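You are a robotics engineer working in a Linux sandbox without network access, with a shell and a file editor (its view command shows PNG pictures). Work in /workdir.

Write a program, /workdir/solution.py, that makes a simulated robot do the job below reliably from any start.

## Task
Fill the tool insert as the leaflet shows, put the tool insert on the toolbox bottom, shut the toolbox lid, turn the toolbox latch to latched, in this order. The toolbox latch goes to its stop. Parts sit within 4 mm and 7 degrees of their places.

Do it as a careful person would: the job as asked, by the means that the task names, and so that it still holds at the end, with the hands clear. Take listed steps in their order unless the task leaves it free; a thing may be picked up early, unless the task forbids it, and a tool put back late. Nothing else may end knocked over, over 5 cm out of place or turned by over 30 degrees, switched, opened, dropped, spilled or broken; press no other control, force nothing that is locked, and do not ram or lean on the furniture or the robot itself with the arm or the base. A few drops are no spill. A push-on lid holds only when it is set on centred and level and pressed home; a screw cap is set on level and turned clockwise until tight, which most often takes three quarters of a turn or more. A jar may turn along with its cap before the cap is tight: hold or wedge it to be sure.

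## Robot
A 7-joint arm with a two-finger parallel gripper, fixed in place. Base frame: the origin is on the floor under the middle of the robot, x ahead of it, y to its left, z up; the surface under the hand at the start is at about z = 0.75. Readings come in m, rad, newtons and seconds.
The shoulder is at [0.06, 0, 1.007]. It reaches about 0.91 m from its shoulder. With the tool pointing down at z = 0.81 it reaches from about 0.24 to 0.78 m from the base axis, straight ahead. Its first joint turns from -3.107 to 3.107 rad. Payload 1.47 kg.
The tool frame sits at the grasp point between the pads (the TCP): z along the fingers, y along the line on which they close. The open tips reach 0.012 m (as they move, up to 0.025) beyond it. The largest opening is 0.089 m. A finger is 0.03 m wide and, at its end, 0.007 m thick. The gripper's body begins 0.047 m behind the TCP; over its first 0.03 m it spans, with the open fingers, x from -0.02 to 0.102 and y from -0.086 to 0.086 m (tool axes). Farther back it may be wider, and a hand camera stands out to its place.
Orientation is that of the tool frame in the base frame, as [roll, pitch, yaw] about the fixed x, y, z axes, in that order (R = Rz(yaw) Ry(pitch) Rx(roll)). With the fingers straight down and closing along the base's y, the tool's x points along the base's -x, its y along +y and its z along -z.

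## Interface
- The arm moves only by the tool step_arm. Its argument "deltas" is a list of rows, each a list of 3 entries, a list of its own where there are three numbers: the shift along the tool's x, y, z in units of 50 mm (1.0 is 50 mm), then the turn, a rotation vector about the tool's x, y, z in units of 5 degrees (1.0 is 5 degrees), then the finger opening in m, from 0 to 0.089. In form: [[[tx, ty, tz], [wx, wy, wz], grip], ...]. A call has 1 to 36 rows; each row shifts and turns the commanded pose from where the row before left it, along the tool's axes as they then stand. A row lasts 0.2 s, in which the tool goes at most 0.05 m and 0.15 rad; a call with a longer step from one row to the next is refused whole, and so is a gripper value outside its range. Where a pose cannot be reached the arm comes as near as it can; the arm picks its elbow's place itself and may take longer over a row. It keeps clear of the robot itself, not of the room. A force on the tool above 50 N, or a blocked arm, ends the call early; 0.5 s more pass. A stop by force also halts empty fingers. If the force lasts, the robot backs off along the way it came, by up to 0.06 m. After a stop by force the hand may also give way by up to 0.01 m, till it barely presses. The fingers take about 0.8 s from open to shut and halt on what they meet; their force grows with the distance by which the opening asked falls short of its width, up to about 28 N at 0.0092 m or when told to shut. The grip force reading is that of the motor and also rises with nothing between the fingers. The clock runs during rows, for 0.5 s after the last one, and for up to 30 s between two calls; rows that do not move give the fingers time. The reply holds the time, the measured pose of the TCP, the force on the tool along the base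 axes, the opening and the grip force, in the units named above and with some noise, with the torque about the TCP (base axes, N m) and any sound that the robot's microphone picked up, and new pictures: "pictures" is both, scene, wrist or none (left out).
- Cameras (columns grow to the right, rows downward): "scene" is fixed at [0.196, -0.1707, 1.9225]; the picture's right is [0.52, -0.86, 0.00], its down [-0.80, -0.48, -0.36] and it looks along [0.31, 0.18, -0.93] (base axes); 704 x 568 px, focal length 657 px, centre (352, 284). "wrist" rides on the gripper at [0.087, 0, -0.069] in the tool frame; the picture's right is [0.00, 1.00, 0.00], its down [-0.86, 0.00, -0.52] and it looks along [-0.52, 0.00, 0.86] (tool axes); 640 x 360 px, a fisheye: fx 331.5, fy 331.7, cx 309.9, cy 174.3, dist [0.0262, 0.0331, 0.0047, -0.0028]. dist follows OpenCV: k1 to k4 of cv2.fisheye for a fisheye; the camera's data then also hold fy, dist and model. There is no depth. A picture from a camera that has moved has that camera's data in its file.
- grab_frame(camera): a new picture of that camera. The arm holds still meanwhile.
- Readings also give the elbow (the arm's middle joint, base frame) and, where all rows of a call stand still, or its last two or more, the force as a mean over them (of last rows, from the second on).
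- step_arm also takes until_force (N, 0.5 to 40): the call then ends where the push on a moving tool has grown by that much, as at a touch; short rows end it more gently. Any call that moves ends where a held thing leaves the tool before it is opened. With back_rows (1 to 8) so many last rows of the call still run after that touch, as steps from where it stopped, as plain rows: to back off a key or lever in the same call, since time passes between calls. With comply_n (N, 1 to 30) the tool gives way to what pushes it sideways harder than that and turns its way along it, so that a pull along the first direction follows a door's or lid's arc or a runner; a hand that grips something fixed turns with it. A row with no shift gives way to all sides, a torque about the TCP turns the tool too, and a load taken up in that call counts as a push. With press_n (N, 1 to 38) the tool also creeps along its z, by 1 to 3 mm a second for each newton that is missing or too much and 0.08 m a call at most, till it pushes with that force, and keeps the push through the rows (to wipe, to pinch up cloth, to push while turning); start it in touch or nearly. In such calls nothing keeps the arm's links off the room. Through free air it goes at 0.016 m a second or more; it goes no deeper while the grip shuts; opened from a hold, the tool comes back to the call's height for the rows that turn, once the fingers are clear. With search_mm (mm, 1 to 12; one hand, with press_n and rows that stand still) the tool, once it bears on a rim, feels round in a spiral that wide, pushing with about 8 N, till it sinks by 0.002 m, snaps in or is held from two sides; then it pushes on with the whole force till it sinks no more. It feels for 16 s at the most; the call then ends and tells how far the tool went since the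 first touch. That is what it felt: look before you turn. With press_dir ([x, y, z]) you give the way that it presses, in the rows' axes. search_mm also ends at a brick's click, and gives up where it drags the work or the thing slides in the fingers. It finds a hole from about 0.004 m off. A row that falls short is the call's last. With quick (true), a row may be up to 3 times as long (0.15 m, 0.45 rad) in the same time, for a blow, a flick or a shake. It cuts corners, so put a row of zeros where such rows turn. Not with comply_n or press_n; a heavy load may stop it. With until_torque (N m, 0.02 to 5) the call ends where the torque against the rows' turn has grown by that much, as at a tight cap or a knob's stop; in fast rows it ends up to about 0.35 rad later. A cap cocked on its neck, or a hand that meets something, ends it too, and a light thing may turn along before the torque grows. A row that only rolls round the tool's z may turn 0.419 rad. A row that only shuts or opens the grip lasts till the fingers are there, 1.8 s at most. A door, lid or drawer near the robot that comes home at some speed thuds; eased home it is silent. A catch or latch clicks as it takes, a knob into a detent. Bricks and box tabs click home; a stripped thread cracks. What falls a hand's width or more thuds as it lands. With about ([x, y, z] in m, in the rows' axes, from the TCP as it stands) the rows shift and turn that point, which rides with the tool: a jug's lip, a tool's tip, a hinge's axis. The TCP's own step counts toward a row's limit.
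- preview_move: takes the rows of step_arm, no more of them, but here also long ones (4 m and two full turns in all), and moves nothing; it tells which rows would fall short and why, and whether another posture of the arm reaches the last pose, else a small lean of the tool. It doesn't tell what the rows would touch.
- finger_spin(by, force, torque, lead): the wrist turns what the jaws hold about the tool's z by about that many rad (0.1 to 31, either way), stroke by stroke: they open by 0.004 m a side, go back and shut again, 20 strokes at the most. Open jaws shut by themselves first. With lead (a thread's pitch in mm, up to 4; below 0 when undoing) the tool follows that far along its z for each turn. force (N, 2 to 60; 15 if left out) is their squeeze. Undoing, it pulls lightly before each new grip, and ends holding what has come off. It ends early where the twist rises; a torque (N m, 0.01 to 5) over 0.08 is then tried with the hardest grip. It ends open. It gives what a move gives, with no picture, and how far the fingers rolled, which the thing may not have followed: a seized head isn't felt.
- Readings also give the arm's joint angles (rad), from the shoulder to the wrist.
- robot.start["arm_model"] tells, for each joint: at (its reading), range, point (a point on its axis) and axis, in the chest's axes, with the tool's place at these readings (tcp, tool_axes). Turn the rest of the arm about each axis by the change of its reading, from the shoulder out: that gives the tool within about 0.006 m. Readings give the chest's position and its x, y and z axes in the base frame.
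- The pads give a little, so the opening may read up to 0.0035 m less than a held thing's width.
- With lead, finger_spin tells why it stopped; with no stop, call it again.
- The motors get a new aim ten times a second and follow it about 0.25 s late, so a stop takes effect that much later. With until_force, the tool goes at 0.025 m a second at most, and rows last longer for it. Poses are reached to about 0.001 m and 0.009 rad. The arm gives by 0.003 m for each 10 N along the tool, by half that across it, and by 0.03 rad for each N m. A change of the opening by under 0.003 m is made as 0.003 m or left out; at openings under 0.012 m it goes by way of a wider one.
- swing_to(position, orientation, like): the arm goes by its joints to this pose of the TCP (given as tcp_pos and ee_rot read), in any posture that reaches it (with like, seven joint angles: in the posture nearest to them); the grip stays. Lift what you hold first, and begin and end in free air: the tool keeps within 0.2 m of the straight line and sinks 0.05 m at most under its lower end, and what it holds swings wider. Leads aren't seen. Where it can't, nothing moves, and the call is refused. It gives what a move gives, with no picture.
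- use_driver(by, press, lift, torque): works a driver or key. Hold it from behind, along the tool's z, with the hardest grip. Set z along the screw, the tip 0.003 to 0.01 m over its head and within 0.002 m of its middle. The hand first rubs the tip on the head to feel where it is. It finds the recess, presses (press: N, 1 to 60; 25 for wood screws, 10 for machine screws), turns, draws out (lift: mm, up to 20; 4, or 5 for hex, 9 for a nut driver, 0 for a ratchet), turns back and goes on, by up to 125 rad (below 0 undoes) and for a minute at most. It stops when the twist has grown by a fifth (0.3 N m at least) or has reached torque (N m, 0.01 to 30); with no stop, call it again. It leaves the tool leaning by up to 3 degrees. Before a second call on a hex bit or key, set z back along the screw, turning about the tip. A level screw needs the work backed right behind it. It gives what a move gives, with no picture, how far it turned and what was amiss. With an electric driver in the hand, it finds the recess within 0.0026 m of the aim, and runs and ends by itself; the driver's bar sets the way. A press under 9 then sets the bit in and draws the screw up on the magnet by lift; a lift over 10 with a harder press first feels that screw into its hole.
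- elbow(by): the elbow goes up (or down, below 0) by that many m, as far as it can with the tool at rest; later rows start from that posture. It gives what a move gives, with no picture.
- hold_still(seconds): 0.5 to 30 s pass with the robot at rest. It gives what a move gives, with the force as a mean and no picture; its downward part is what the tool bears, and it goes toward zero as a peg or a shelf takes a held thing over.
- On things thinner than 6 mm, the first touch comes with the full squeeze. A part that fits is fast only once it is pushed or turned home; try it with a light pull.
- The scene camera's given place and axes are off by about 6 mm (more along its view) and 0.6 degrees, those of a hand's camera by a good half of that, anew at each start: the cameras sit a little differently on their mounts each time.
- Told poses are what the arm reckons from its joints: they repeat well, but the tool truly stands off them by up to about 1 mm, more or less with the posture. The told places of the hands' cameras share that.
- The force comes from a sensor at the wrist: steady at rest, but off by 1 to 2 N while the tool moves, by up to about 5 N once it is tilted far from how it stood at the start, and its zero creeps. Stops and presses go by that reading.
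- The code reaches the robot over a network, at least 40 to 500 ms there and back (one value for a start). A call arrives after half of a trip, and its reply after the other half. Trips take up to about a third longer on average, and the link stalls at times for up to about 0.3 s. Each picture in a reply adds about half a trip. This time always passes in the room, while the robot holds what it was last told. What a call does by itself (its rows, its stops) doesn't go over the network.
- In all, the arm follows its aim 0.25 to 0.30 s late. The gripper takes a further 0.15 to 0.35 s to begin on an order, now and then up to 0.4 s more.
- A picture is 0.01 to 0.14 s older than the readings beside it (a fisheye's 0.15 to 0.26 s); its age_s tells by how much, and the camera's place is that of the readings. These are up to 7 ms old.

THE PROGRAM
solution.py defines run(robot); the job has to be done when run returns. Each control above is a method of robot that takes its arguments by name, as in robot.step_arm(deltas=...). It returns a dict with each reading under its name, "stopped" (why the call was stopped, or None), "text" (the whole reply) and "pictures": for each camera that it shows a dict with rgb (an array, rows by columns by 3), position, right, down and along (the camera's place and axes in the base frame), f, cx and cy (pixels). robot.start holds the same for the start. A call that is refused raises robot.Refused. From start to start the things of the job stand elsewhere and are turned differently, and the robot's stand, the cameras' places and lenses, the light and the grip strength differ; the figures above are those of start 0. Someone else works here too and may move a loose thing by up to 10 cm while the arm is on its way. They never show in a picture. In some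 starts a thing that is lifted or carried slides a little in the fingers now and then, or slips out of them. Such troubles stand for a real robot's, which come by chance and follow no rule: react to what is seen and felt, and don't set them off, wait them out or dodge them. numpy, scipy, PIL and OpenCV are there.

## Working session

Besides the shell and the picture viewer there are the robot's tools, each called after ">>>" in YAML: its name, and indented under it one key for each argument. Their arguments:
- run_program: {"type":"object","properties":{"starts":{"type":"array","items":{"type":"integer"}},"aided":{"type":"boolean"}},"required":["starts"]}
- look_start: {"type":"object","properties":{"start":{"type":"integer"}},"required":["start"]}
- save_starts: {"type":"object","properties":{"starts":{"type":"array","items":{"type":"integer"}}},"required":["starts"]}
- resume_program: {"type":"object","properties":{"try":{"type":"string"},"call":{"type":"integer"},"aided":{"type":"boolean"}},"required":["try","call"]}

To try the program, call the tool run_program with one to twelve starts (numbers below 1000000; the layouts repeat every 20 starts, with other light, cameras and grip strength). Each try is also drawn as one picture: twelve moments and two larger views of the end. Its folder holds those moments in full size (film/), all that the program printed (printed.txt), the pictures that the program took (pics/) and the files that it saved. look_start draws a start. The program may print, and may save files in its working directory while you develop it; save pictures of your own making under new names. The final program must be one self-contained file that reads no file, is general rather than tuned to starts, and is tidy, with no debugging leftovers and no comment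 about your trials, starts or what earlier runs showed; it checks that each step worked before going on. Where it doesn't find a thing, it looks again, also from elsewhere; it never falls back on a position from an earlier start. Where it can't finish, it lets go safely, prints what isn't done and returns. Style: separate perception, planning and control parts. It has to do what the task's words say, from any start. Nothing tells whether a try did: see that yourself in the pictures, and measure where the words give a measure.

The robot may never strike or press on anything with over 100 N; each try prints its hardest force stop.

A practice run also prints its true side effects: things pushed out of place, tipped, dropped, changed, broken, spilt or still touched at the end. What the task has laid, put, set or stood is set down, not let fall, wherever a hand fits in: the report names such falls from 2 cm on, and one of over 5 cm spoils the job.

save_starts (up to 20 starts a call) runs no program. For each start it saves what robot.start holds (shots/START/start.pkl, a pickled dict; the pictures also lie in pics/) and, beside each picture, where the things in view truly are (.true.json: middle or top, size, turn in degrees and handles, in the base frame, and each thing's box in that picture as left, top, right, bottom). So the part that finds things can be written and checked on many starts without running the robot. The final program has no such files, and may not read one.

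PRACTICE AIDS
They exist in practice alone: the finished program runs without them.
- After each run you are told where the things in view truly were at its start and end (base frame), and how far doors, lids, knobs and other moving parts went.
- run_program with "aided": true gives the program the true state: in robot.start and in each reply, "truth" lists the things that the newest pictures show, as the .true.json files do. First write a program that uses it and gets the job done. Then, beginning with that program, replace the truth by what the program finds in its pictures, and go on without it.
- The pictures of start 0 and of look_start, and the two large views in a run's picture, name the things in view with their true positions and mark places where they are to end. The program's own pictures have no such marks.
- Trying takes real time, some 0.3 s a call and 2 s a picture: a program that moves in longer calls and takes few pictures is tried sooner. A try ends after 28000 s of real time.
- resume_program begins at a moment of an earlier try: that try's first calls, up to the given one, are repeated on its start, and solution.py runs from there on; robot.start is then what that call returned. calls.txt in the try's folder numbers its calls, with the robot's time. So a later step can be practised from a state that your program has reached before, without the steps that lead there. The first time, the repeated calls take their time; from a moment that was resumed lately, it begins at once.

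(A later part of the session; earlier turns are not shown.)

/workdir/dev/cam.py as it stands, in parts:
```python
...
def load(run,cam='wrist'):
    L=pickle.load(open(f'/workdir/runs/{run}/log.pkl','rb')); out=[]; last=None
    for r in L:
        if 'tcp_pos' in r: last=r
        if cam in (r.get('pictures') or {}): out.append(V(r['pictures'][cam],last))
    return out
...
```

```bash
cd /workdir && cat src/c_planning.py src/d_control.py
```

```text
# ======================================================================================
# Planning
# ======================================================================================

class Kinematics:
    """The arm's joints, from the model that the robot gives of itself."""
    LEVER = 150.0           # mm that count as much as one radian of the tool's turn
    STRAIGHT_ELBOW = 0.47

    def __init__(self, start):
        model = start["arm_model"]
        chest = frame(np.transpose(start["chest axes"]), 1000 * np.array(start["chest position"]))
        tool_axes = Rotation.from_matrix(np.transpose(model["tool_axes"])).as_matrix()
        self.given_at = np.array(model["at"])
        self.points = apply(chest, 1000 * np.array(model["point"]))
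        self.axes = unit(np.array(model["axis"]) @ chest[:3, :3].T)
        self.tool = chest @ frame(tool_axes, 1000 * np.array(model["tcp"]))
        self.low, self.high = np.array(model["range"]).T
        self.low[3] = self.STRAIGHT_ELBOW
        self.shoulder = self.points[0]

    def forward(self, joints):
        """The tool's pose, and a point and the direction of each joint's axis."""
        rotation, offset = np.eye(3), np.zeros(3)
        points, axes = [], []
        for point, axis, angle in zip(self.points, self.axes, joints - self.given_at):
            points.append(rotation @ point + offset)
            axes.append(rotation @ axis)
            rotation = rotation @ cv2.Rodrigues(axis * angle)[0]
            offset = points[-1] - rotation @ point
        return frame(rotation, offset) @ self.tool, np.array(points), np.array(axes)

    def _miss(self, joints, goal):
        tool, points, axes = self.forward(joints)
        miss = np.r_[goal[:3, 3] - tool[:3, 3], self.LEVER * turn_vector(goal[:3, :3] @ tool[:3, :3].T)]
        return miss, np.c_[np.cross(axes, tool[:3, 3] - points), self.LEVER * axes].T

    def bearing(self, point):
        return np.arctan2(point[1] - self.shoulder[1], point[0] - self.shoulder[0])

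    def margin(self, joints):
        return min(np.min(joints - self.low), np.min(self.high - joints))

    def nearest(self, goal, joints, swivel):
        """Joints near the given ones that come closest to the goal, and by how much they miss it."""
        joints = np.array(joints, float)
        for _ in range(40):
            miss, jacobian = self._miss(joints, goal)
            liked = np.clip(joints, self.low + 0.2, self.high - 0.2)
            weights = np.where(liked == joints, 0.0, 400.0)
            liked[2], weights[2] = swivel, 0.3
            step = np.linalg.solve(jacobian.T @ jacobian + np.diag(weights + 0.05),
                                   jacobian.T @ miss + weights * (liked - joints))
            joints += step * min(1.0, 0.35 / (np.abs(step).max() + 1e-9))
            if np.abs(step).max() < 1e-3:
                break
        return joints, norm(self._miss(joints, goal)[0])

    def solve(self, goal, swivel=0.0):
        """An elbow-up posture for the goal, clear of the joints' limits, or None."""
        bearing = self.bearing(goal[:3, 3])
        spin = wrap(bearing - np.arctan2(goal[0, 1], -goal[1, 1]))
        found = []
        for last in (spin, spin - np.copysign(2 * np.pi, spin)):
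            if abs(last) < np.pi + 0.3:
                joints, miss = self.nearest(goal, (bearing, 0.5, swivel, 1.8, 0.0, 1.3, last), swivel)
                if miss < 0.5 and self.margin(joints) > 0.13 and abs(joints[2] - swivel) < 0.9:
                    found.append(joints)
        return min(found, key=lambda joints: abs(joints[2] - swivel), default=None)

    def follow(self, joints, poses):
        """The postures that straight moves through these poses lead to, or None."""
        path = []
        for pose in poses:
            for _ in range(30):
                miss, jacobian = self._miss(joints, pose)
                if norm(miss) < 0.3:
                    break
                step = jacobian.T @ np.linalg.solve(jacobian @ jacobian.T + 25 * np.eye(6), miss)
                joints = joints + step * min(1.0, 0.1 / np.abs(step).max())
            if norm(miss) > 0.3 or self.margin(joints) < 0.05:
                return None
            path.append(joints)
        return path


def spheres_at(points, radius):
    return np.c_[points, np.broadcast_to(radius, len(points))]


def box_surface(bounds, spacing, top_only=False):
    ticks = [np.linspace(a, b, int(np.ceil((b - a) / spacing)) + 1) for a, b in bounds.T]
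    points = np.stack(np.meshgrid(*ticks), -1).reshape(-1, 3)
    if top_only:
        return points[points[:, 2] == bounds[1, 2]]
    return points[((points == bounds[0]) | (points == bounds[1])).any(axis=1)]


def part_spheres(part, pose):
    """Spheres that fill the part; a socket's square ends get rings of small ones."""
    if part.is_socket:
        angles = np.arange(0, 360, 30) * DEG
        r = part.width / 2 - 1
        points = [(x, r * np.cos(a), r * np.sin(a)) for x in (-11.5, 0, 11.5) for a in angles]
        return spheres_at(apply(pose, points), 1.0)
    along = np.arange(-part.half_length + 3, part.half_length, 4.0)
    return spheres_at(apply(pose, np.outer(along, (1, 0, 0))), part.radius(along))


def box_distance(points, boxes):
    """Signed distances from each box to each point."""
    boxes = np.asarray(boxes)[:, None]
    beyond = np.maximum(boxes[:, :, 0] - points, points - boxes[:, :, 1])
    return norm(np.maximum(beyond, 0), axis=-1) + np.minimum(beyond.max(axis=-1), 0)


def hand_clearance(hand, gap, obstacles):
    local = apply(inv(hand), obstacles[:, :3])
    near = norm(local - (25, 0, -70), axis=1) < 175
    if not near.any():
        return np.inf
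    return (box_distance(local[near], hand_boxes(gap)) - obstacles[near, 3]).min()


def sphere_clearance(spheres, obstacles):
    distances = cdist(spheres[:, :3], obstacles[:, :3]) - spheres[:, 3:] - obstacles[:, 3]
    return min(distances.min(initial=np.inf), (spheres[:, 2] - spheres[:, 3]).min() - TABLE)


def lowest_point(hand, gap):
    return apply(hand, corners(hand_boxes(gap)))[:, 2].min()


@dataclass
class Scene:
    """Where the things were last seen."""
    insert: np.ndarray = None
    toolbox: np.ndarray = None
    lid_angle: float = LID_OPEN
    parts: dict = field(default_factory=dict)
    clutter: np.ndarray = field(default_factory=lambda: np.zeros((0, 4)))

    def obstacles(self, without=()):
        """The things as spheres; the large ones are padded."""
        found = [self.clutter]
        found += [part_spheres(part, pose) for part, pose in self.parts.items() if part not in without]
        if self.insert is not None and "insert" not in without:
            points = np.vstack([box_surface(b, 4.0, top_only=True) for b in INSERT_BOXES])
            found.append(spheres_at(apply(self.insert, points), 0.0))
        if self.toolbox is not None and "toolbox" not in without:
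            points = [box_surface(BOX_BODY, 20.0), apply(lid_pose(self.lid_angle), box_surface(LID_BODY, 20.0))]
            if self.lid_angle > 0:
                points.append(box_surface(OPEN_TRAY, 20.0))
            found.append(spheres_at(apply(self.toolbox, np.vstack(points)), 10.0))
        return np.vstack(found)


@dataclass
class Transfer:
    """How to take a part and where to put it."""
    hand: np.ndarray        # the hand's pose at the grasp
    held: np.ndarray        # the part's pose in the hand
    seat: np.ndarray        # the part's pose in the insert, turned about its axis to suit the hand


class Planner:
    HOVER = 70.0            # height over a grasp from which the hand looks and comes down
    OPEN_TO_TAKE = 9.0
    OPEN_TO_LEAVE = 5.0

    def __init__(self, kinematics, scene):
        self.kinematics = kinematics
        self.scene = scene

    def arm_clearance(self, joints, obstacles):
        tool, points, _ = self.kinematics.forward(joints)
        flange = apply(tool, (0, 0, -170))
        bend = apply(tool, (0, 0, -247))
        centres = np.vstack([np.linspace(flange, bend, 3), np.linspace(points[5], points[3], 9)])
        return sphere_clearance(spheres_at(centres, 48.0), obstacles)

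    def clearance(self, joints, gap, obstacles, load=None):
        """Least distance of the arm, the hand and what it holds from all else."""
        hand = self.kinematics.forward(joints)[0]
        least = min(hand_clearance(hand, gap, obstacles), lowest_point(hand, gap) - TABLE,
                    self.arm_clearance(joints, obstacles))
        if load is not None:
            least = min(least, sphere_clearance(spheres_at(apply(hand, load[:, :3]), load[:, 3]), obstacles))
        return least

    def posture(self, poses, obstacles, swivels=(0.0,)):
        """Joints for the first pose from which straight moves lead through the others, or None."""
        for swivel in swivels:
            joints = self.kinematics.solve(poses[0], swivel)
            path = None if joints is None else self.kinematics.follow(joints, poses)
            if path is not None and all(self.arm_clearance(q, obstacles) > 5 for q in path):
                return joints
        return None

    def route(self, start, goal, gap, obstacles, load=None):
        """Postures to swing through from start to goal, as low as is safe."""
        def raised(joints, level):
            hand = self.kinematics.forward(joints)[0]
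            if level < hand[2, 3] + 5:
                return joints
            inward = unit((self.kinematics.shoulder - hand[:3, 3]) * (1, 1, 0))
            for retreat in (0, 25, 50, 100):
                above = shift(*(retreat * inward + (level - hand[2, 3]) * UP)) @ hand
                found, miss = self.kinematics.nearest(above, joints, joints[2])
                if miss < 1 and self.kinematics.margin(found) > 0.1:
                    return found
            return joints

        def spare_room(postures):
            """Clearance beyond what is asked: 25 mm, less close to the two ends."""
            ends = [self.kinematics.forward(q)[0] for q in (start, goal)]
            at_ends = [self.clearance(q, gap, obstacles, load) for q in (start, goal)]
            least = np.inf
            for a, b in zip(postures, postures[1:]):
                for joints in np.linspace(a, b, int(np.abs((b - a) * (8, 8, 5, 5, 3, 3, 2)).max() * 4) + 3)[1:]:
                    hand = self.kinematics.forward(joints)[0]
                    asked = min(25.0, *(room - 3 + 0.15 * norm((hand - end)[:2, 3])
                                        for room, end in zip(at_ends, ends)))
                    least = min(least, self.clearance(joints, gap, obstacles, load) - asked)
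                    if least < -20:
                        return least
            return least

        options = []
        for level in (0, 840, 870, 910, 960, 1020, 1080, 1150):
            postures = [start, raised(start, level), raised(goal, level), goal]
            postures = [start] + [b for a, b in zip(postures, postures[1:]) if a is not b]
            options.append((spare_room(postures), level, postures[1:]))
            if options[-1][0] >= 0:
                break
        return max(options, key=lambda option: option[:2])[2]

    def viewpoint(self, target, distance, directions, gap):
        """The first of these (heading, pitch) from which the camera can safely look at the target."""
        obstacles = self.scene.obstacles()
        for heading, pitch in directions:
            hand = hand_pose(heading, pitch)
            hand[:3, 3] = target - apply(hand, CAMERA_AT + distance * CAMERA_LOOKS)
            if hand_clearance(hand, gap, obstacles) > 20 and lowest_point(hand, gap) > TABLE + 35:
                joints = self.posture([hand], obstacles)
                if joints is not None:
                    return hand, joints
        return None

    @staticmethod
    def _crowding(hand, gap, obstacles):
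        """Cost of coming straight down to this pose."""
        room = min(hand_clearance(shift(z=lift) @ hand, gap, obstacles) for lift in (0, 18, 45))
        return np.inf if room < 0.3 else 0.6 * max(0.0, 4.5 - room) ** 2

    def _grasps(self, part, pose):
        """Ways to hold the part, each with its cost and the hand poses that take it so."""
        gap = part.width + self.OPEN_TO_TAKE
        if part.is_socket:
            for pitch, offset, bite in itertools.product((0, -10, 10, 20), (0, -6, 6), (7.0, 3.5)):
                hands = [shift(*apply(pose, (part.grip_at, 0, 0))) @ hand_pose(heading, pitch * DEG)
                         @ shift(x=offset, z=bite - finger_tip(part.width))
                         for heading in np.arange(0, 360, 15) * DEG]
                held = inv(hands[0]) @ axis_pose(pose[:3, 3], 0.0, np.pi / 2)
                yield (pitch / 10) ** 2 + (offset / 6) ** 2 + (7 - bite) / 2, held, hands
            return
        tilts = (0, -10, 10, -20, 20)
        for side, pitch, roll, slide in itertools.product((1, -1), tilts, tilts, (0, -8, 8)):
            hand = (shift(*apply(pose, (part.grip_at + slide, 0, 0)))
                    @ hand_pose(heading_of(pose) + (side < 0) * np.pi, pitch * DEG, roll * DEG)
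                    @ shift(z=7.0 - finger_tip(part.width)))
            hand = hand @ shift(z=-max(0.0, TABLE + 1.3 - lowest_point(hand, gap)) / -hand[2, 2])
            held = inv(hand) @ axis_pose(pose[:3, 3], heading_of(pose), rise_of(pose)) @ turn(x=side * roll * DEG)
            yield (pitch / 10) ** 2 + 2 * (roll / 10) ** 2 + (slide / 8) ** 2 + 0.5 * (side > 0), held, [hand]

    def _seats(self, part, held, obstacles):
        """The part's seats that the hand can get to, with their costs, best first."""
        found = []
        for spin in np.arange(0, 360, 15) * DEG if part.is_socket else (0.0,):
            seat = part.seat @ turn(x=spin)
            hand = self.scene.insert @ seat @ inv(held)
            cost = self._crowding(hand, part.width + self.OPEN_TO_LEAVE, obstacles)
            found.append((cost + 1 - np.cos(spin), seat, hand))
        return sorted(found, key=lambda option: option[0])

    def _first_reachable(self, options, obstacles):
        """The first (cost, ..., hand) whose hand pose the arm can come down to, or None."""
        for option in options:
            hand = option[-1]
            if np.isfinite(option[0]) and self.descent(hand, obstacles) is not None:
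                return option
        return None

    def descent(self, hand, obstacles):
        """The posture at the hover over this hand pose, or None."""
        return self.posture([shift(z=lift) @ hand for lift in (self.HOVER, self.HOVER / 2, 0)], obstacles)

    def seat_for(self, part, held):
        obstacles = self.scene.obstacles(without=[part])
        found = self._first_reachable(self._seats(part, held, obstacles), obstacles)
        return found and found[1]

    def transfer(self, part):
        """The least cramped way to take the part to its seat, or None."""
        obstacles = self.scene.obstacles(without=[part])
        best, least = None, np.inf
        for cost, held, hands in sorted(self._grasps(part, self.scene.parts[part]), key=lambda g: g[0]):
            if cost >= least:
                break
            takes = [(self._crowding(hand, part.width + self.OPEN_TO_TAKE, obstacles), hand) for hand in hands]
            takes.sort(key=lambda option: option[0])
            seats = self._seats(part, held, obstacles)
            if cost + takes[0][0] + seats[0][0] < least:
                take = self._first_reachable(takes, obstacles)
                put = take and self._first_reachable(seats, obstacles)
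                if put and cost + take[0] + put[0] < least:
                    best, least = Transfer(take[1], held, put[1]), cost + take[0] + put[0]
        return best


# ======================================================================================
# Control
# ======================================================================================

class Arm:
    """Moves the hand and keeps the latest readings."""
    MAX_ROWS = 36

    def __init__(self, robot):
        self.robot = robot
        self._read(robot.start)
        self.aim = self.pose
        self.opening = min(self.gap, 89.0)

    def _read(self, reply):
        rotation = Rotation.from_euler("xyz", reply["ee_rot"]).as_matrix()
        self.pose = frame(rotation, 1000 * np.array(reply["tcp_pos"]))
        self.joints = np.array(reply["joint angles"])
        self.gap = 1000 * reply["finger_gap"]
        self.force = np.array(reply.get("mean force", reply["wrist_force"]))
        self.text = reply["text"]
        self.stopped = reply["stopped"]
        return reply

    def _row(self, step=np.eye(4)):
        return [(step[:3, 3] / 50).tolist(), (turn_vector(step) / (5 * DEG)).tolist(), self.opening / 1000]

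    def _send(self, rows, pictures="none", **options):
        return self._read(self.robot.step_arm(deltas=rows, pictures=pictures, **options))

    def move(self, *poses, step=20.0, turn_step=5 * DEG, **options):
        """Go straight through the poses, at most `step` a row. Tells whether the hand got there."""
        points = [self.aim]
        for pose in poses:
            start = points[-1]
            way, twist = pose[:3, 3] - start[:3, 3], turn_vector(inv(start) @ pose)
            count = max(1, int(np.ceil(max(norm(way) / step, norm(twist) / turn_step))))
            points += [shift(*way * i / count) @ start @ turn(*twist * i / count) for i in range(1, count + 1)]
        for first in range(0, len(points) - 1, self.MAX_ROWS):
            part = points[first:first + self.MAX_ROWS + 1]
            self._send([self._row(inv(a) @ b) for a, b in zip(part, part[1:])], **options)
            off = inv(part[-1]) @ self.pose
            if self.stopped or norm(off[:3, 3]) > 4 or norm(turn_vector(off)) > 3 * DEG:
                self.aim = self.pose
                return False
            self.aim = part[-1]
        return True

    def swing(self, pose, joints):
        """Go by the joints to this pose in this posture. Tells whether the hand got there."""
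        try:
            self._read(self.robot.swing_to(position=(pose[:3, 3] / 1000).tolist(),
                                           orientation=Rotation.from_matrix(pose[:3, :3]).as_euler("xyz").tolist(),
                                           like=joints.tolist()))
        except self.robot.Refused:
            return False
        arrived = not self.stopped and norm((self.pose - pose)[:3, 3]) < 8
        self.aim = pose if arrived else self.pose
        return arrived

    def fingers(self, opening):
        self.opening = float(opening)
        self._send([self._row()] * 3)

    def look(self):
        """A picture of the wrist camera with the hand at rest."""
        return self._send([self._row()] * 3, pictures="wrist")["pictures"]["wrist"]
```

```bash
cd /workdir && cat dev/build.sh dev/rec.py dev/env.py dev/truthlib.py dev/c1.py dev/t4.py dev/t6.py dev/t8.py
```

```text
#!/bin/bash
# build.sh job.py : dev build with recorder
cd /workdir; cat src/a_models.py $( [ -f src/b_perception.py ] && echo src/b_perception.py ) src/c_planning.py src/d_control.py "$@" dev/rec.py > solution.py; python -c "import ast;ast.parse(open('solution.py').read())"

# ---- dev recorder
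import pickle, time, traceback
LOG=[]; TAG=['']; TRUTH={}
def dbg(*a):
    print(*a, file=open('p.txt','a'))
def tag(t): TAG[0]=t
class Recorder:
    def __init__(s, robot):
        s._r=robot; s.Refused=robot.Refused; s.start=dict(robot.start)
        if 'arm_model' not in s.start: s.start['arm_model']=ARM_MODEL
        s._keep('start',{},s.start)
    def _keep(s,name,kw,r):
        r=dict(r); pics=r.get('pictures') or {}
        r['pictures']={c:{k:v for k,v in p.items() if k!='rgb'} for c,p in pics.items()}
        for t in r.get('truth',[]) or []: TRUTH[t['name']]=t
        LOG.append(dict(call=name,kw=kw,r=r,tag=TAG[0]))
        if 'tcp_pos' in r:
            known=('t:','tcp_pos','ee_rot','wrist_force','mean force','moment','finger_gap','grasp_force','joint','elbow','chest')
            extra=[l for l in r['text'].split('\n') if not l.startswith(known)] if name!='start' else []
            dbg('   #%d'%(len(LOG)-1),name[:5],len(kw.get('deltas',[])),{k:v for k,v in kw.items() if k not in('deltas','position','orientation','like','pictures')} or '','t',r['t'],np.round(np.array(r['tcp_pos'])*1000,1).tolist(),'F',r.get('mean force',r['wrist_force']),'g',round(r['finger_gap']*1000,1),r['grasp_force'],'q',np.round(r['joint angles'],2).tolist(),'PIC' if pics else '',extra or '',r['stopped'] or '')
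    def __getattr__(s,name):
        f=getattr(s._r,name)
        def g(**kw):
            try: r=f(**kw)
            except s.Refused as e:
                dbg('   refused',name,str(e)[:200]); raise
            s._keep(name,kw,r); return r
        return g
ARM_MODEL={'at': [1.20515, -0.4962, -0.57125, 1.72613, -0.26948, 1.83417, -2.52235], 'range': [[-3.05433, 3.05433], [-2.02458, 2.05949], [-3.05433, 3.05433], [-0.05236, 3.15905], [-3.05433, 3.05433], [-1.65806, 3.10669], [-3.05433, 3.05433]], 'point': [[0.06, 0.0, 0.0], [0.06, 0.0, 0.0], [0.0101, -0.1303, 0.2577], [0.0505, -0.1041, 0.2787], [0.3161, 0.0597, 0.4398], [0.3161, 0.0597, 0.4398], [0.3779, 0.1038, 0.3427]], 'axis': [[0.0, 0.0, 1.0], [-0.9339, 0.3575, 0.0], [-0.1702, -0.4445, 0.8794], [-0.6156, 0.7448, 0.2574], [0.7865, 0.5604, 0.2597], [-0.5804, 0.8144, 0.0003], [-0.0008, -0.0002, -1.0]], 'tcp': [0.3778, 0.1038, 0.1929], 'tool_axes': [[-1.0, 0.0001, 0.0008], [0.0001, 1.0, -0.0002], [-0.0008, -0.0002, -1.0]]}
_run=run
def run(robot):
    t0=time.time()
    try: _run(Recorder(robot))
    except Exception:
        dbg(traceback.format_exc()); raise
    finally:
        pickle.dump(LOG,open('log.pkl','wb')); dbg('real s',round(time.time()-t0))
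import sys,time
sys.path.insert(0,'/workdir/dev')
from data import *
exec(''.join(open('/workdir/src/'+f).read() for f in ('a_models.py','b_perception.py','c_planning.py')))
exec(open('/workdir/dev/truthlib.py').read())
np.set_printoptions(precision=2,suppress=True,linewidth=170)
RUNS=['012_start2','012_start17']+['013_start%d'%i for i in (24,39,21,23,27,28,31,38)]
def hand_of(e): return frame(Rotation.from_euler('xyz',e['r']['ee_rot']).as_matrix(),1000*np.array(e['r']['tcp_pos']))
def view(e,cam): 
    v=View(pic(e),cam,hand_of(e),1000*e['r']['finger_gap']); v.e=e; return v
def setup(run,verbose=False,cal=True):
    L=load_log(run); E=[e for e in L if 'file' in e]; cam=Camera(); cam.balance([pic(e) for e in E if e['tag']=='survey'][:3])
    T=true_poses([e for e in E if e['tag']=='cal'][0]['truth'])
    if not cal: return E,cam,T
    V=[view(e,cam) for e in E if e['tag']=='cal']
    f=fit_outline(INSERT,T[INSERT],V,(20,20,0.5,0,0,0.3),14,mount_leeway=(4,4,4,.01,.01,.01))
    if verbose: print(run,cam.gains,np.array(f.support),f.samples,apply(inv(T[INSERT]),f.pose[:3,3]),round(wrap(heading_of(f.pose)-heading_of(T[INSERT]))/DEG,2),'mount',cam.mount[:3,3],turn_vector(cam.mount)/DEG)
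    T[INSERT]=f.pose
    return E,cam,T
def views(E,cam,t): return [view(e,cam) for e in E if e['tag']==t]
def err(P,Q): return np.r_[apply(inv(Q),P[:3,3]),wrap(heading_of(P)-heading_of(Q))/DEG]
def show(v,g=0.7): return (255*np.clip(v.image/1.1,0,1)**g).astype(np.uint8)
def ortho(v,F,xr,yr,res):
    xs=np.arange(xr[0],xr[1],res); ys=np.arange(yr[1],yr[0],-res)
    P=apply(F,np.stack(np.broadcast_arrays(xs[None],ys[:,None],0),-1))
    return v.sample(v.project(P))
def to8(im,g=0.7): return (255*np.clip(im/1.1,0,1)**g).astype(np.uint8)
def ruled(im,xr,yr,res,step=10):
    im=im.copy()
    for x in np.arange(np.ceil(xr[0]/step),xr[1]/step):
        u=int(round((x*step-xr[0])/res)); im[::6,min(u,im.shape[1]-1)]=(255,0,0); cv2.putText(im,'%d'%round(x*step),(u+2,12),0,0.4,(0,0,0),3);cv2.putText(im,'%d'%round(x*step),(u+2,12),0,0.4,(255,255,0),1)
    for y in np.arange(np.ceil(yr[0]/step),yr[1]/step):
        u=int(round((yr[1]-y*step)/res)); im[min(u,im.shape[0]-1),::6]=(255,0,0); cv2.putText(im,'%d'%round(y*step),(2,u-2),0,0.4,(0,0,0),3);cv2.putText(im,'%d'%round(y*step),(2,u-2),0,0.4,(255,255,0),1)
    return im
def overlay(v,items,known=(),scale=3,pad=14,reach=2.0,full=False):
    im=cv2.resize(show(v),None,fx=scale,fy=scale,interpolation=cv2.INTER_CUBIC); U=[]
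    for model,pose in items:
        o=visible_outline(model,pose,v,[k for k in known if k[0] is not model])
        if len(o)==0: continue
        n,off,ok=find_edges(v,o,reach); u=v.project(o[:,0]); U.append(u)
        for a,f,k in zip(u,off,ok): cv2.circle(im,tuple(int(round(x)) for x in (a+0.5)*scale-0.5),1,(0,255,0) if k and abs(f)<1.2 else (255,0,0),-1)
    if full or not U: return im
    u=np.vstack(U); lo=(np.maximum(u.min(0)-pad,0)*scale).astype(int); hi=((u.max(0)+pad)*scale).astype(int)
    return im[lo[1]:hi[1],lo[0]:hi[0]]
NAMES={p:(p.name.replace(' socket',' wrench socket') if p.is_socket else p.name.replace('mains tester','mains tester screwdriver')) for p in PARTS}
def true_part(p,t):
    c=1000*np.array(t['centre'])
    if p.is_socket:
        if t['tilt']<30: return axis_pose(c,0,np.pi/2)
        return axis_pose(c,(t['yaw']+90)*DEG,0)
    return axis_pose(c,t['yaw']*DEG,-t['tilt']*DEG)
def true_poses(T):
    D={}
    if 'tool insert' in T:
        t=T['tool insert']; D[INSERT]=axis_pose((1000*t['centre'][0],1000*t['centre'][1],753.5),t['yaw']*DEG)
    if 'toolbox bottom' in T:
        t=T['toolbox bottom']; D[OPEN_TOOLBOX]=axis_pose((1000*t['top'][0],1000*t['top'][1],750),(t['yaw']+90)*DEG)
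    for p,n in NAMES.items():
        if n in T: D[p]=true_part(p,T[n])
    return D
class Job:
    def __init__(self, robot):
        self.arm = Arm(robot); self.kin = Kinematics(robot.start); self.scene = Scene(); self.planner = Planner(self.kin, self.scene); self.load=None; self.without=[]
    def travel(self, hand, joints):
        route = self.planner.route(self.arm.joints, joints, self.arm.gap, self.scene.obstacles(self.without), self.load)
        for q in route:
            pose = hand if q is joints else self.kin.forward(q)[0]
            if not self.arm.swing(pose, q): dbg('SWING FAILED')
    def view(self, target, dist, dirs, t):
        f = self.planner.viewpoint(np.array(target,float), dist, dirs, self.arm.gap)
        if f is None: dbg('no view', t); return
        self.travel(*f); tag(t); self.arm.look(); tag('')
def around(h, pitches): return [(h+d*DEG, p*DEG) for d in (0,20,-20,40,-40) for p in pitches]
def run(robot):
    j = Job(robot); a = j.arm; sc = j.scene
    from_truth(sc, TRUTH)
    for b in (30,-5,-40,-70):
        t = j.kin.shoulder*(1,1,0)+(560*np.cos(b*DEG),560*np.sin(b*DEG),750)
        j.view(t, 470, [(b*DEG, 31*DEG)], 'survey')
    from_truth(sc, TRUTH)
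    h = heading_of(sc.insert)
    for d in (0,90,-90,180):
        j.view(apply(sc.insert,(60,0,0)), 190, around(h+d*DEG,(15,0,25)), 'cal')
    for part in PARTS[:4]:
        P = sc.parts[part]; h=heading_of(P)
        for d,p in ((90,(31,15,0)),(-90,(31,15,0)),(90,(0,-10)),(0,(0,-10,10)),(180,(0,-10,10))):
            j.view(P[:3,3], 170, around(h+d*DEG,p), part.name)
    c = np.mean([sc.parts[p][:3,3] for p in PARTS[4:]],0); b=j.kin.bearing(c)
    j.view(c, 230, around(b,(31,20)), 'board')
    for d in (0,90,-90): j.view(c, 170, around(b+d*DEG,(15,0,25)), 'board')
    for p in PARTS[4:]:
        P=sc.parts[p]
        if abs(rise_of(P))<1:
            for d in (0,180,90): j.view(P[:3,3], 170, around(heading_of(P)+d*DEG,(0,-10,10)), 'lying')
    h=heading_of(sc.toolbox)
    j.view(apply(sc.toolbox,(30,0,100)), 330, around(h,(50,45,40)), 'box')
    j.view(apply(sc.toolbox,(30,0,100)), 300, around(h,(31,25)), 'box')
    j.view(apply(sc.toolbox,(60,0,130)), 280, around(h,(70,60,50)), 'box')
from env import *
AREA=box((-100,950),(-850,700),(0,0))
for r in RUNS:
    E,cam,T=setup(r,cal=False); V=views(E,cam,'survey'); known=[]; out=[]
    for th,cell in ((OPEN_TOOLBOX,8),(LEAFLET,8),(INSERT,4),(BOARD,4)):
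        t=time.time(); c=search(th,th.rests[0],V,AREA,cell,known); P=c[0][1]
        out.append('%s %.2f %.2f %s'%(th.name[:8],c[0][0],c[1][0],(err(P,T[th]) if th in T else np.r_[P[:3,3],heading_of(P)/DEG])[[0,1,3]].round().astype(int)))
        known.append((th,P))
    print(r[4:],*out,'%.1f'%(time.time()-t))
    out=[]
    for th in PARTS:
        c=search(th,th.rests[0],V,AREA,3,known[:3]); P=c[0][1]
        out.append('%s %.2f %.2f %d%s|'%(th.name[:6],c[0][0],c[1][0],norm(err(P,T[th])[:3]),'' if th.is_socket else ' %d'%err(P,T[th])[3]))
    print('    ',*out,'%.1f'%(time.time()-t))
from env import *
AREA=box((-100,950),(-850,700),(0,0))
ims=[]
for r in RUNS:
    E,cam,T=setup(r); V=views(E,cam,'survey'); known=[]; out=[]
    for th,cell in ((OPEN_TOOLBOX,8),(LEAFLET,8),(INSERT,4),(BOARD,4)):
        P=search(th,th.rests[0],V,AREA,cell,known)[0][1]
        W=[v for v in V if len(visible_outline(th,P,v,known))>40]
        f=fit_outline(th,P,W,th.leeway,16,known); P=f.pose
        out.append('%s %s %s'%(th.name[:8],np.array(f.support),(err(P,T[th]) if th in T else np.r_[P[:3,3],heading_of(P)/DEG])[[0,1,3]].round(1)))
        known.append((th,P))
    B=views(E,cam,'box'); f=fit_outline(OPEN_TOOLBOX,known[0][1],B,OPEN_TOOLBOX.leeway,8)
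    print(r[4:],*out,np.array(f.support),err(f.pose,T[OPEN_TOOLBOX]).round(1))
    if r==RUNS[5]:
        known[0]=OPEN_TOOLBOX,f.pose
        ims=[overlay(v,known,known,scale=1.5,full=True) for v in V[:2]+B[::2]]
save('a',grid(ims,2))
from env import *
for m in 'ABCD':
    MODE[0]=m; R={}
    for r in RUNS:
        E,cam,T=setup(r); V=views(E,cam,'board'); D=true_poses(V[0].e['truth']); known=[(p,D[p]) for p in SOCKETS]
        for p in SOCKETS:
            if rise_of(D[p])<1 or norm(true_poses(V[-1].e['truth'])[p]-D[p])>2: continue
            kn=[k for k in known if k[0] is not p]
            f=fit_outline(p,D[p]@shift(1,1.5,-1),V,(2,3,3,0,0,0),6,kn)
            for v in V[1:]:
                g=fit_outline(p,f.pose@shift(0,1.5,1),[v],(0,3,3,0,0,0),6,kn); R.setdefault(p.name[:3],[]).append((g.support[0],norm((g.pose-f.pose)[:2,3]),f.pose[2,3]-771))
        for p in SCREWDRIVERS:
            W=views(E,cam,p.name); f=fit_outline(p,D[p],W,(3,3,1,0,.01,.1),6)
            for v in W:
                g=fit_outline(p,f.pose@shift(1.5,1.5),[v],(3,3,0,0,0,.1),6); R.setdefault(p.name[:6],[]).append((g.support[0],norm((g.pose-f.pose)[:2,3]),(f.pose-D[p])[2,3]))
        for v in views(E,cam,'cal'):
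            g=fit_outline(INSERT,T[INSERT]@shift(1.5,1.5),[v],(3,3,0,0,0,.1),6); R.setdefault('ins',[]).append((g.support[0],norm((g.pose-T[INSERT])[:2,3]),0))
    print(m,*['%s s%.2f e%.2f z%.1f±%.1f|'%(k,np.mean(np.array(a)[:,0]),np.sqrt(np.mean(np.array(a)[:,1]**2)),np.mean(np.array(a)[:,2]),np.std(np.array(a)[:,2])) for k,a in R.items()])
```

```bash
cd /workdir && cat dev/lib1.py dev/e4.py dev/e5.py; ls runs; ls runs/013_start24 | head -30; cat runs/013_start24/calls.txt | head -20
```

```text
import numpy as np, pickle, cv2
from scipy.spatial.transform import Rotation as Rot
from scipy.optimize import least_squares
D = np.radians
def rotvec(w): return cv2.Rodrigues(np.asarray(w, float))[0]
def logrot(R): return Rot.from_matrix(R).as_rotvec()
def down_R(yaw, tilt=0.0, roll=0.0):
    """fingers down; yaw = direction in which the camera looks (tool -x); tilt>0 swings fingers toward that direction"""
    return rotvec([0,0,yaw]) @ np.diag([-1., 1., -1.]) @ rotvec([0, -tilt, 0]) @ rotvec([roll,0,0])
CAM = np.array([0.087, 0, -0.069]); ALONG = np.array([-0.518, 0, 0.855])
class Kin:
    def __init__(s, start):
        m = start['arm_model']; s.at = np.array(m['at']); s.lim = np.array(m['range'])
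        C = np.array(start['chest axes']).T; o = np.array(start['chest position'])
        s.P = np.array(m['point']) @ C.T + o; s.A = np.array(m['axis']) @ C.T; s.A /= np.linalg.norm(s.A, axis=1)[:, None]
        s.tcp = C @ m['tcp'] + o; s.T = C @ np.array(m['tool_axes']).T
    def fk(s, q):
        R = np.eye(3); t = np.zeros(3); P = []; A = []
        for i in range(7):
            P.append(R @ s.P[i] + t); A.append(R @ s.A[i])
            Ri = rotvec(s.A[i] * (q[i] - s.at[i])); t = t + R @ (s.P[i] - Ri @ s.P[i]); R = R @ Ri
        return R @ s.tcp + t, R @ s.T, np.array(P), np.array(A)
    def ik(s, p, R, j7=None, margin=0.25):
        best = None
        b = np.arctan2(p[1], p[0] - s.P[0][0])
        for sw in (0.0, 0.6, -0.6):
          for e in ((-1.6, 1.6) if j7 is None else (j7,)):
            q0 = np.array([b - sw*0.6, 0.5, sw, 1.5, -sw*0.5, 1.2, e])
            def f(q):
                pp, RR, _, _ = s.fk(q)
                over = np.maximum(0, np.maximum(s.lim[:,0] + margin - q, q - s.lim[:,1] + margin))
                return np.r_[(pp - p) * 300, logrot(RR @ R.T) * 100, 0.1 * q[2], 0.02 * q[4], over * 3]
            r = least_squares(f, q0, bounds=(s.lim[:,0], s.lim[:,1]), max_nfev=60)
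            if best is None or r.cost < best.cost: best = r
          if best.cost < 1e-3: break
        return best.x, best.cost
class Arm:
    def __init__(s, robot):
        s.robot = robot; s.log = []; s.grip = min(0.089, robot.start['finger_gap']); s.take(robot.start)
        s.kin = Kin(robot.start) if 'arm_model' in robot.start else None
    def take(s, r):
        s.r = r; s.p = np.array(r['tcp_pos']); s.R = Rot.from_euler('xyz', r['ee_rot']).as_matrix()
        s.log.append({k: v for k, v in r.items()})
        return r
    def rows(s, p, R, grip=None, step=0.04, turn=0.13, p0=None, R0=None):
        p0 = s.p if p0 is None else p0; R0 = s.R if R0 is None else R0
        if grip is not None: s.grip = grip
        w = logrot(R0.T @ R); d = np.asarray(p) - p0
        n = max(1, int(np.ceil(max(np.linalg.norm(d) / step, np.linalg.norm(w) / turn))))
        out = []; Rc = R0
        for i in range(n):
            out.append([list(map(float, Rc.T @ d / n / 0.05)), list(map(float, w / n / np.radians(5))), float(s.grip)])
            Rc = Rc @ rotvec(w / n)
        return out
    def rep(s, tag, p, R):
        r = s.r
        print(file=open('p.txt','a'), *(tag, np.round(p,4), 'e', np.round((s.p-p)*1000,1), np.round(np.degrees(logrot(R.T@s.R)),2), 'F', r['wrist_force'], 'gap', r['finger_gap'], r['grasp_force'], 't', r['t'], 'q', np.round(r['joint angles'],2), r['stopped'] or ''))
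    def go(s, p, R=None, grip=None, step=0.04, turn=0.13, pictures='none', still=0, **kw):
        R = s.R if R is None else R
        rows = s.rows(p, R, grip, step, turn) + [[[0,0,0],[0,0,0],float(s.grip)]]*still
        while rows:
            part, rows = rows[:36], rows[36:]
            r = s.take(s.robot.step_arm(deltas=part, pictures=pictures if not rows else 'none', **kw))
            if r['stopped']: break
        s.rep('go', p, R)
        return r
    def swing(s, p, R, j7=None):
        p = np.asarray(p, float)
        q, c = s.kin.ik(p, R, j7)
        try:
            s.take(s.robot.swing_to(position=[float(x) for x in p], orientation=[float(x) for x in Rot.from_matrix(R).as_euler('xyz')], like=[float(x) for x in q]))
        except s.robot.Refused as e: print('refused', e)
        s.rep('swing', p, R)
    def lookpose(s, target, dist, yaw, tilt=0.0, roll=0.0):
        R = down_R(yaw, tilt, roll)
        return np.asarray(target) - R @ (ALONG * dist) - R @ CAM, R
    def look(s, target, dist, yaw, tilt=0.0, roll=0.0, **kw):
        return s.go(*s.lookpose(target, dist, yaw, tilt, roll), pictures='wrist', still=1, **kw)
    def snap(s, cam='wrist'):
        r = s.robot.grab_frame(camera=cam); s.log.append(dict(r)); return r
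    def save(s): pickle.dump(s.log, open('log.pkl', 'wb'))
def truth(r): return {t['name']: t for t in r.get('truth', [])}
def run(robot):
    a = Arm(robot)
    c = np.array([0.633,0.2282]); yaw = D(-28.16); B = rotvec([0,0,yaw])
    W = lambda x,y,z: np.r_[c[:2],0] + B @ [x,y,z]
    def lid(ang, r, n, y=0):
        t = D(ang); return W(0.0855 - r*np.cos(t) + n*np.sin(t), y, 0.845 + r*np.sin(t) + n*np.cos(t))
    def pose(t):
        R = down_R(yaw+np.pi, -D(np.interp(t,[0,65,120],[80,100,45])))
        return lid(t,np.interp(t,[0,105,120],[0.1487,0.1487,0.1495]),0.0045) - R @ [-0.0125,0,0.0215], R
    def follow(fn, t0, t1, dt):
        rows=[]; p,R=fn(t0)
        for t in np.linspace(t0,t1,int(round(abs(t1-t0)/dt))+1)[1:]:
            q,Q = fn(t); rows += a.rows(q,Q,p0=p,R0=R); p,R=q,Q
        r=a.take(robot.step_arm(deltas=rows+[[[0,0,0],[0,0,0],a.grip]]*2, pictures='scene')); T=truth(r)
        print(t1, r['finger_gap'], (B.T@a.r['wrist_force']).round(1), (B.T@(a.p-p)*1000).round(1), T['toolbox lid']['now'], T['toolbox lid']['pivot'], T.get('toolbox latch',{}).get('now'), [l for l in a.r['text'].split('\n') if 'heard' in l or 'reach' in l], r['stopped'] or '')
    def lat(t):
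        R = down_R(yaw+np.pi, -D(70-(160-t))); u = D(160-t+8)
        return W(-0.065-0.024*np.sin(u),0,0.828-0.024*np.cos(u)) - R @ [0.004,0,0.018], R
    try:
        p,R = pose(120)
        a.swing(p-0.05*R[:,2]+[0,0,0.02], R); a.go(a.p, grip=0.045, still=3)
        a.go(p, R, step=0.01)
        ang = 120
        a.go(a.p, grip=0.031, still=4)
        for to in (105,90,75,60,45,30,15,0):
            follow(pose,ang,to,2.5); ang=to
        a.go(a.p, grip=0.05, still=5)
        a.go(a.p-0.03*a.R[:,2])
        p,R=lat(160)
        a.go(p-0.03*R[:,2],R); a.go(p,R,step=0.01,pictures='wrist')
        a.go(a.p, grip=0.033, still=4,pictures='wrist')
        follow(lat,160,130,3);follow(lat,130,100,3)
        a.go(a.p, grip=0.05, still=8,pictures='both'); print(truth(a.r)['toolbox latch'])
        a.go(a.p-0.03*a.R[:,2],pictures='both'); print(truth(a.r)['toolbox latch']['now'])
    finally:
        a.save()
def run(robot):
    a = Arm(robot)
    yaw = D(-28.16); B = rotvec([0,0,yaw])
    r = a.take(robot.step_arm(deltas=[[[0,0,0],[0,0,0],0.0]], pictures='scene')); T = truth(r)
    piv = np.array([0.577,0.258,0.828]); print(T['toolbox latch'])
    def at(t):
        R = down_R(yaw+np.pi, -D(t+4)); u=D(t)
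        return piv + B @ rotvec([0,-u,0]) @ [0.0,0,0.012] - R @ [0.0155,0,0.0245], R
    def rep(tag):
        r=a.r; T=truth(r)
        print(tag, r['finger_gap'], (B.T@a.r['wrist_force']).round(1), (B.T@a.r['moment']).round(2), T['toolbox lid']['now'], T['toolbox lid']['pivot'], T.get('toolbox latch',{}).get('now'), [l for l in a.r['text'].split('\n') if 'heard' in l or 'reach' in l], r['stopped'] or '')
    try:
        a.go(a.p + B@[-0.03,0,-0.01])
        p,R = at(47)
        a.go(p-0.03*R[:,2], R, grip=0.05, still=4); a.go(p,R,step=0.01,still=2,pictures='both'); rep('at')
        a.go(a.p, grip=0.03, still=5, pictures='both'); rep('grip')
        last=47
        for t in (35,25,18,14,11,8,5,2,-1,-4,-7):
            rows=[]; ts=np.linspace(last,t,int(np.ceil((last-t)/2))+1); last=t
            for t0,t1 in zip(ts,ts[1:]): rows+=a.rows(*at(t1),p0=at(t0)[0],R0=at(t0)[1])
            a.take(robot.step_arm(deltas=rows+[[[0,0,0],[0,0,0],0.03]]*2, pictures='both')); rep(t)
        a.go(a.p, grip=0.05, still=6, pictures='both'); rep('open')
        a.go(a.p+B@[-0.04,0,0.02], still=2, pictures='both'); rep('off')
        R=down_R(yaw+np.pi, -D(70))
        a.go(piv+B@[-0.08,0,0.02], R, still=2, pictures='both'); rep('off')
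    finally:
        a.save()
002_start10
003_start10
004_start9
005_start9
006_start9
007_start9
008_start9
009_start9
010_start9
011_start9
012_start17
012_start2
013_start21
013_start23
013_start24
013_start27
013_start28
013_start31
013_start38
013_start39
calls.txt
film
film.png
log.pkl
p.txt
pics
printed.txt
solution.py
1 3.1 s swing_to
2 4.7 s step_arm
3 7.5 s swing_to
4 9.9 s step_arm
5 12.1 s swing_to
6 13.7 s step_arm
7 15.7 s swing_to
8 17.3 s step_arm
9 20.7 s swing_to
10 22.2 s step_arm
11 25.8 s swing_to
12 27.3 s step_arm
13 28.8 s swing_to
14 33.3 s swing_to
15 34.5 s swing_to
16 36.1 s step_arm
17 37.8 s swing_to
18 44.3 s swing_to
19 45.5 s swing_to
20 47.1 s step_arm
```

View /workdir/start0/pics/000_scene.png

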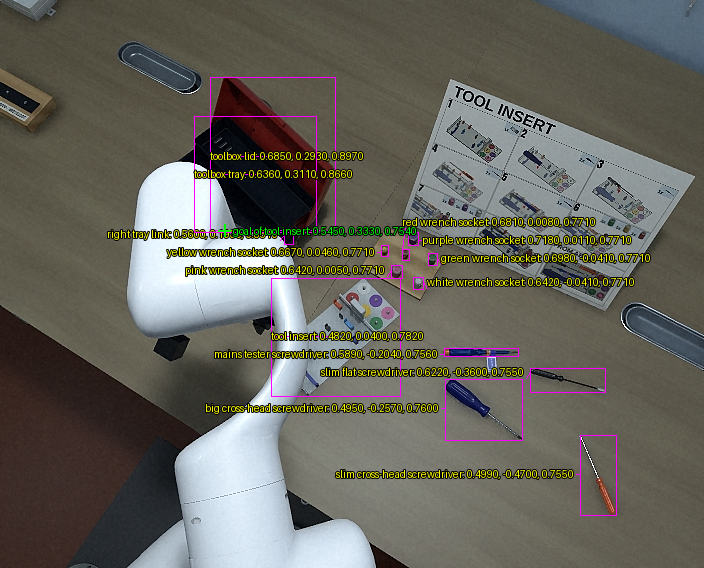

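```bash
cd /workdir && cat dev/data.py; ls shots | head -30; python - <<'E'
import json,glob,collections
names=collections.defaultdict(list)
for f in glob.glob('shots/*/pics/*.true.json'):
    d=json.load(open(f))
    d=d if isinstance(d,list) else d.get('things',d)
    for t in d: names[t['name']].append(t)
for n,v in names.items(): print(n,len(v),{k:x for k,x in v[0].items() if k not in('name','box')})
E
cat dev/tplan.py
```

```text
import pickle,glob,os,cv2,numpy as np
def load_log(run):
    d='/workdir/runs/'+run; L=pickle.load(open(d+'/log.pkl','rb'))
    n=sum('wrist' in e['r']['pictures'] for e in L)
    files=sorted(glob.glob(d+'/pics/*_wrist.png'),key=lambda f:int(os.path.basename(f).split('_')[0]))
    files=files[len(files)-n:]; k=0; T={}
    for i,e in enumerate(L):
        e['i']=i
        for t in e['r'].get('truth',[]) or []: T[t['name']]=t
        e['truth']=dict(T)
        if 'wrist' in e['r']['pictures']: e['file']=files[k]; k+=1
    return L
def pic(e):
    p=dict(e['r']['pictures']['wrist']); p['rgb']=cv2.imread(e['file'])[...,::-1].copy(); return p
def gam(im,g=0.7):
    f=im.astype(np.float32); f/=np.percentile(f,99.5); return (255*np.clip(f,0,1)**g).astype(np.uint8)
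def save(name,rgb): cv2.imwrite('/workdir/v/'+name+'.png',np.ascontiguousarray(rgb[...,::-1]))
def grid(ims,cols):
    h=max(i.shape[0] for i in ims);w=max(i.shape[1] for i in ims)
    ims=[cv2.copyMakeBorder(i,0,h-i.shape[0],0,w-i.shape[1],0) for i in ims]
    while len(ims)%cols: ims.append(ims[0]*0)
    return np.vstack([np.hstack(ims[i:i+cols]) for i in range(0,len(ims),cols)])
0
1
10
11
12
13
14
15
16
17
18
19
2
3
4
5
6
7
8
9
tool insert 40 {'centre': [0.483, 0.042, 0.782], 'size': [0.228, 0.101, 0.064], 'yaw': -57.0, 'tilt': 0, 'foot_top_z': [0.75, 0.814], 'handles': [[0.512, -0.003, 0.805]]}
big cross-head screwdriver 40 {'centre': [0.461, -0.176, 0.76], 'size': [0.159, 0.028, 0.024], 'yaw': -68.0, 'tilt': 3, 'foot_top_z': [0.744, 0.776]}
mains tester screwdriver 40 {'centre': [0.545, -0.186, 0.756], 'size': [0.137, 0.015, 0.013], 'yaw': -84.0, 'tilt': 2, 'foot_top_z': [0.746, 0.765]}
slim flat screwdriver 40 {'centre': [0.45, -0.411, 0.755], 'size': [0.135, 0.012, 0.01], 'yaw': 95.0, 'tilt': 0, 'foot_top_z': [0.75, 0.76]}
slim cross-head screwdriver 40 {'centre': [0.611, -0.429, 0.755], 'size': [0.136, 0.012, 0.01], 'yaw': 17.0, 'tilt': 3, 'foot_top_z': [0.746, 0.763]}
red wrench socket 40 {'centre': [0.698, 0.005, 0.771], 'size': [0.012, 0.012, 0.025], 'yaw': -90.0, 'tilt': 0, 'foot_top_z': [0.759, 0.784]}
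yellow wrench socket 40 {'centre': [0.642, 0.051, 0.771], 'size': [0.013, 0.013, 0.025], 'yaw': -90.0, 'tilt': 0, 'foot_top_z': [0.759, 0.784]}
green wrench socket 40 {'centre': [0.667, -0.004, 0.771], 'size': [0.015, 0.015, 0.025], 'yaw': -146.0, 'tilt': 0, 'foot_top_z': [0.759, 0.784]}
white wrench socket 40 {'centre': [0.655, -0.042, 0.771], 'size': [0.016, 0.016, 0.025], 'yaw': -169.0, 'tilt': 0, 'foot_top_z': [0.759, 0.784]}
purple wrench socket 40 {'centre': [0.693, 0.036, 0.771], 'size': [0.017, 0.017, 0.025], 'yaw': -134.0, 'tilt': 0, 'foot_top_z': [0.759, 0.784]}
pink wrench socket 40 {'centre': [0.627, 0.012, 0.771], 'size': [0.018, 0.018, 0.025], 'yaw': -157.0, 'tilt': 0, 'foot_top_z': [0.759, 0.784]}
toolbox bottom 38 {'top': [0.551, 0.337, 0.754], 'size': [0.232, 0.092], 'yaw': -74.0}
toolbox lid 40 {'centre': [0.691, 0.377, 0.897], 'handles': [[0.71, 0.382, 0.974]], 'moves': 'turns', 'axis': [-0.27, 0.96, 0.0], 'pivot': [0.634, 0.36, 0.845], 'now': 120.0, 'shut_open': [0.0, 120.0]}
toolbox latch 40 {'centre': [0.487, 0.319, 0.81], 'handles': [[0.487, 0.318, 0.801]], 'moves': 'turns', 'axis': [0.27, -0.96, 0.0], 'pivot': [0.488, 0.319, 0.828], 'now': 160.0, 'shut_open': [0.0, 160.0]}
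right tray link 18 {'centre': [0.638, 0.226, 0.851], 'moves': 'turns', 'axis': [-0.27, 0.96, 0.0], 'pivot': [0.623, 0.222, 0.833], 'now': 120.0, 'shut_open': [0.0, 120.0]}
toolbox tray 10 {'centre': [0.659, 0.284, 0.866], 'moves': 'turns', 'axis': [-0.1, -1.0, 0.0], 'pivot': [0.68, 0.278, 0.881], 'now': 120.0, 'shut_open': [0.0, 120.0]}
tester flag label 2 {'centre': [0.645, -0.203, 0.754], 'moves': 'turns', 'axis': [0.92, -0.38, -0.04], 'pivot': [0.637, -0.178, 0.756], 'now': 4.0, 'shut_open': [0.0, 170.0]}
left tray link 4 {'centre': [0.626, 0.45, 0.851], 'moves': 'turns', 'axis': [0.08, 1.0, 0.0], 'pivot': [0.611, 0.451, 0.833], 'now': 120.0, 'shut_open': [0.0, 120.0]}
toolbox 2 {'centre': [0.571, 0.324, 0.797], 'size': [0.277, 0.154, 0.095], 'yaw': -94.0, 'tilt': 0, 'foot_top_z': [0.75, 0.845]}
import sys,pickle,json,time
exec(''.join(open('/workdir/src/'+f).read() for f in ('a_models.py','c_planning.py')))
exec(open('/workdir/dev/truthlib.py').read())
for i in map(int,sys.argv[1:]):
    s=pickle.load(open(f'/workdir/shots/{i}/start.pkl','rb'))
    T={t['name']:t for f in ('scene','wrist') for t in json.load(open(f'/workdir/shots/{i}/pics/000_{f}.true.json'))['things']}
    sc=Scene(); from_truth(sc,T); K=Kinematics(s); P=Planner(K,sc); print('start',i)
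    for part in PARTS:
        if part not in sc.parts: print('  missing',part.name); continue
        if abs(rise_of(sc.parts[part]))<1 and part.is_socket: print('  lying'); continue
        t=time.time(); tr=P.transfer(part)
        if tr is None: print('  NONE',part.name); continue
        ob=sc.obstacles([part]); put=sc.insert@tr.seat@inv(tr.held)
        q0=P.descent(tr.hand,ob); q1=P.descent(put,ob); t1=time.time()
        r=P.route(q0,q1,part.width,ob,part_spheres(part,tr.held))
        print('  %-12s'%part.name[:12],'tilt %2.0f %2.0f'%(np.degrees(np.arccos(-tr.hand[2,2])),np.degrees(np.arccos(-put[2,2]))),'clr %.1f %.1f'%(hand_clearance(tr.hand,part.width+9,ob),hand_clearance(put,part.width+5,ob)),tr.held[:3,3].round(1),q0[[2,3,6]].round(2),q1[[2,3,6]].round(2),[int(K.forward(q)[0][2,3]) for q in r],'%.1f %.1f s'%(t1-t,time.time()-t1))
        sc.parts[part]=sc.insert@part.seat
```

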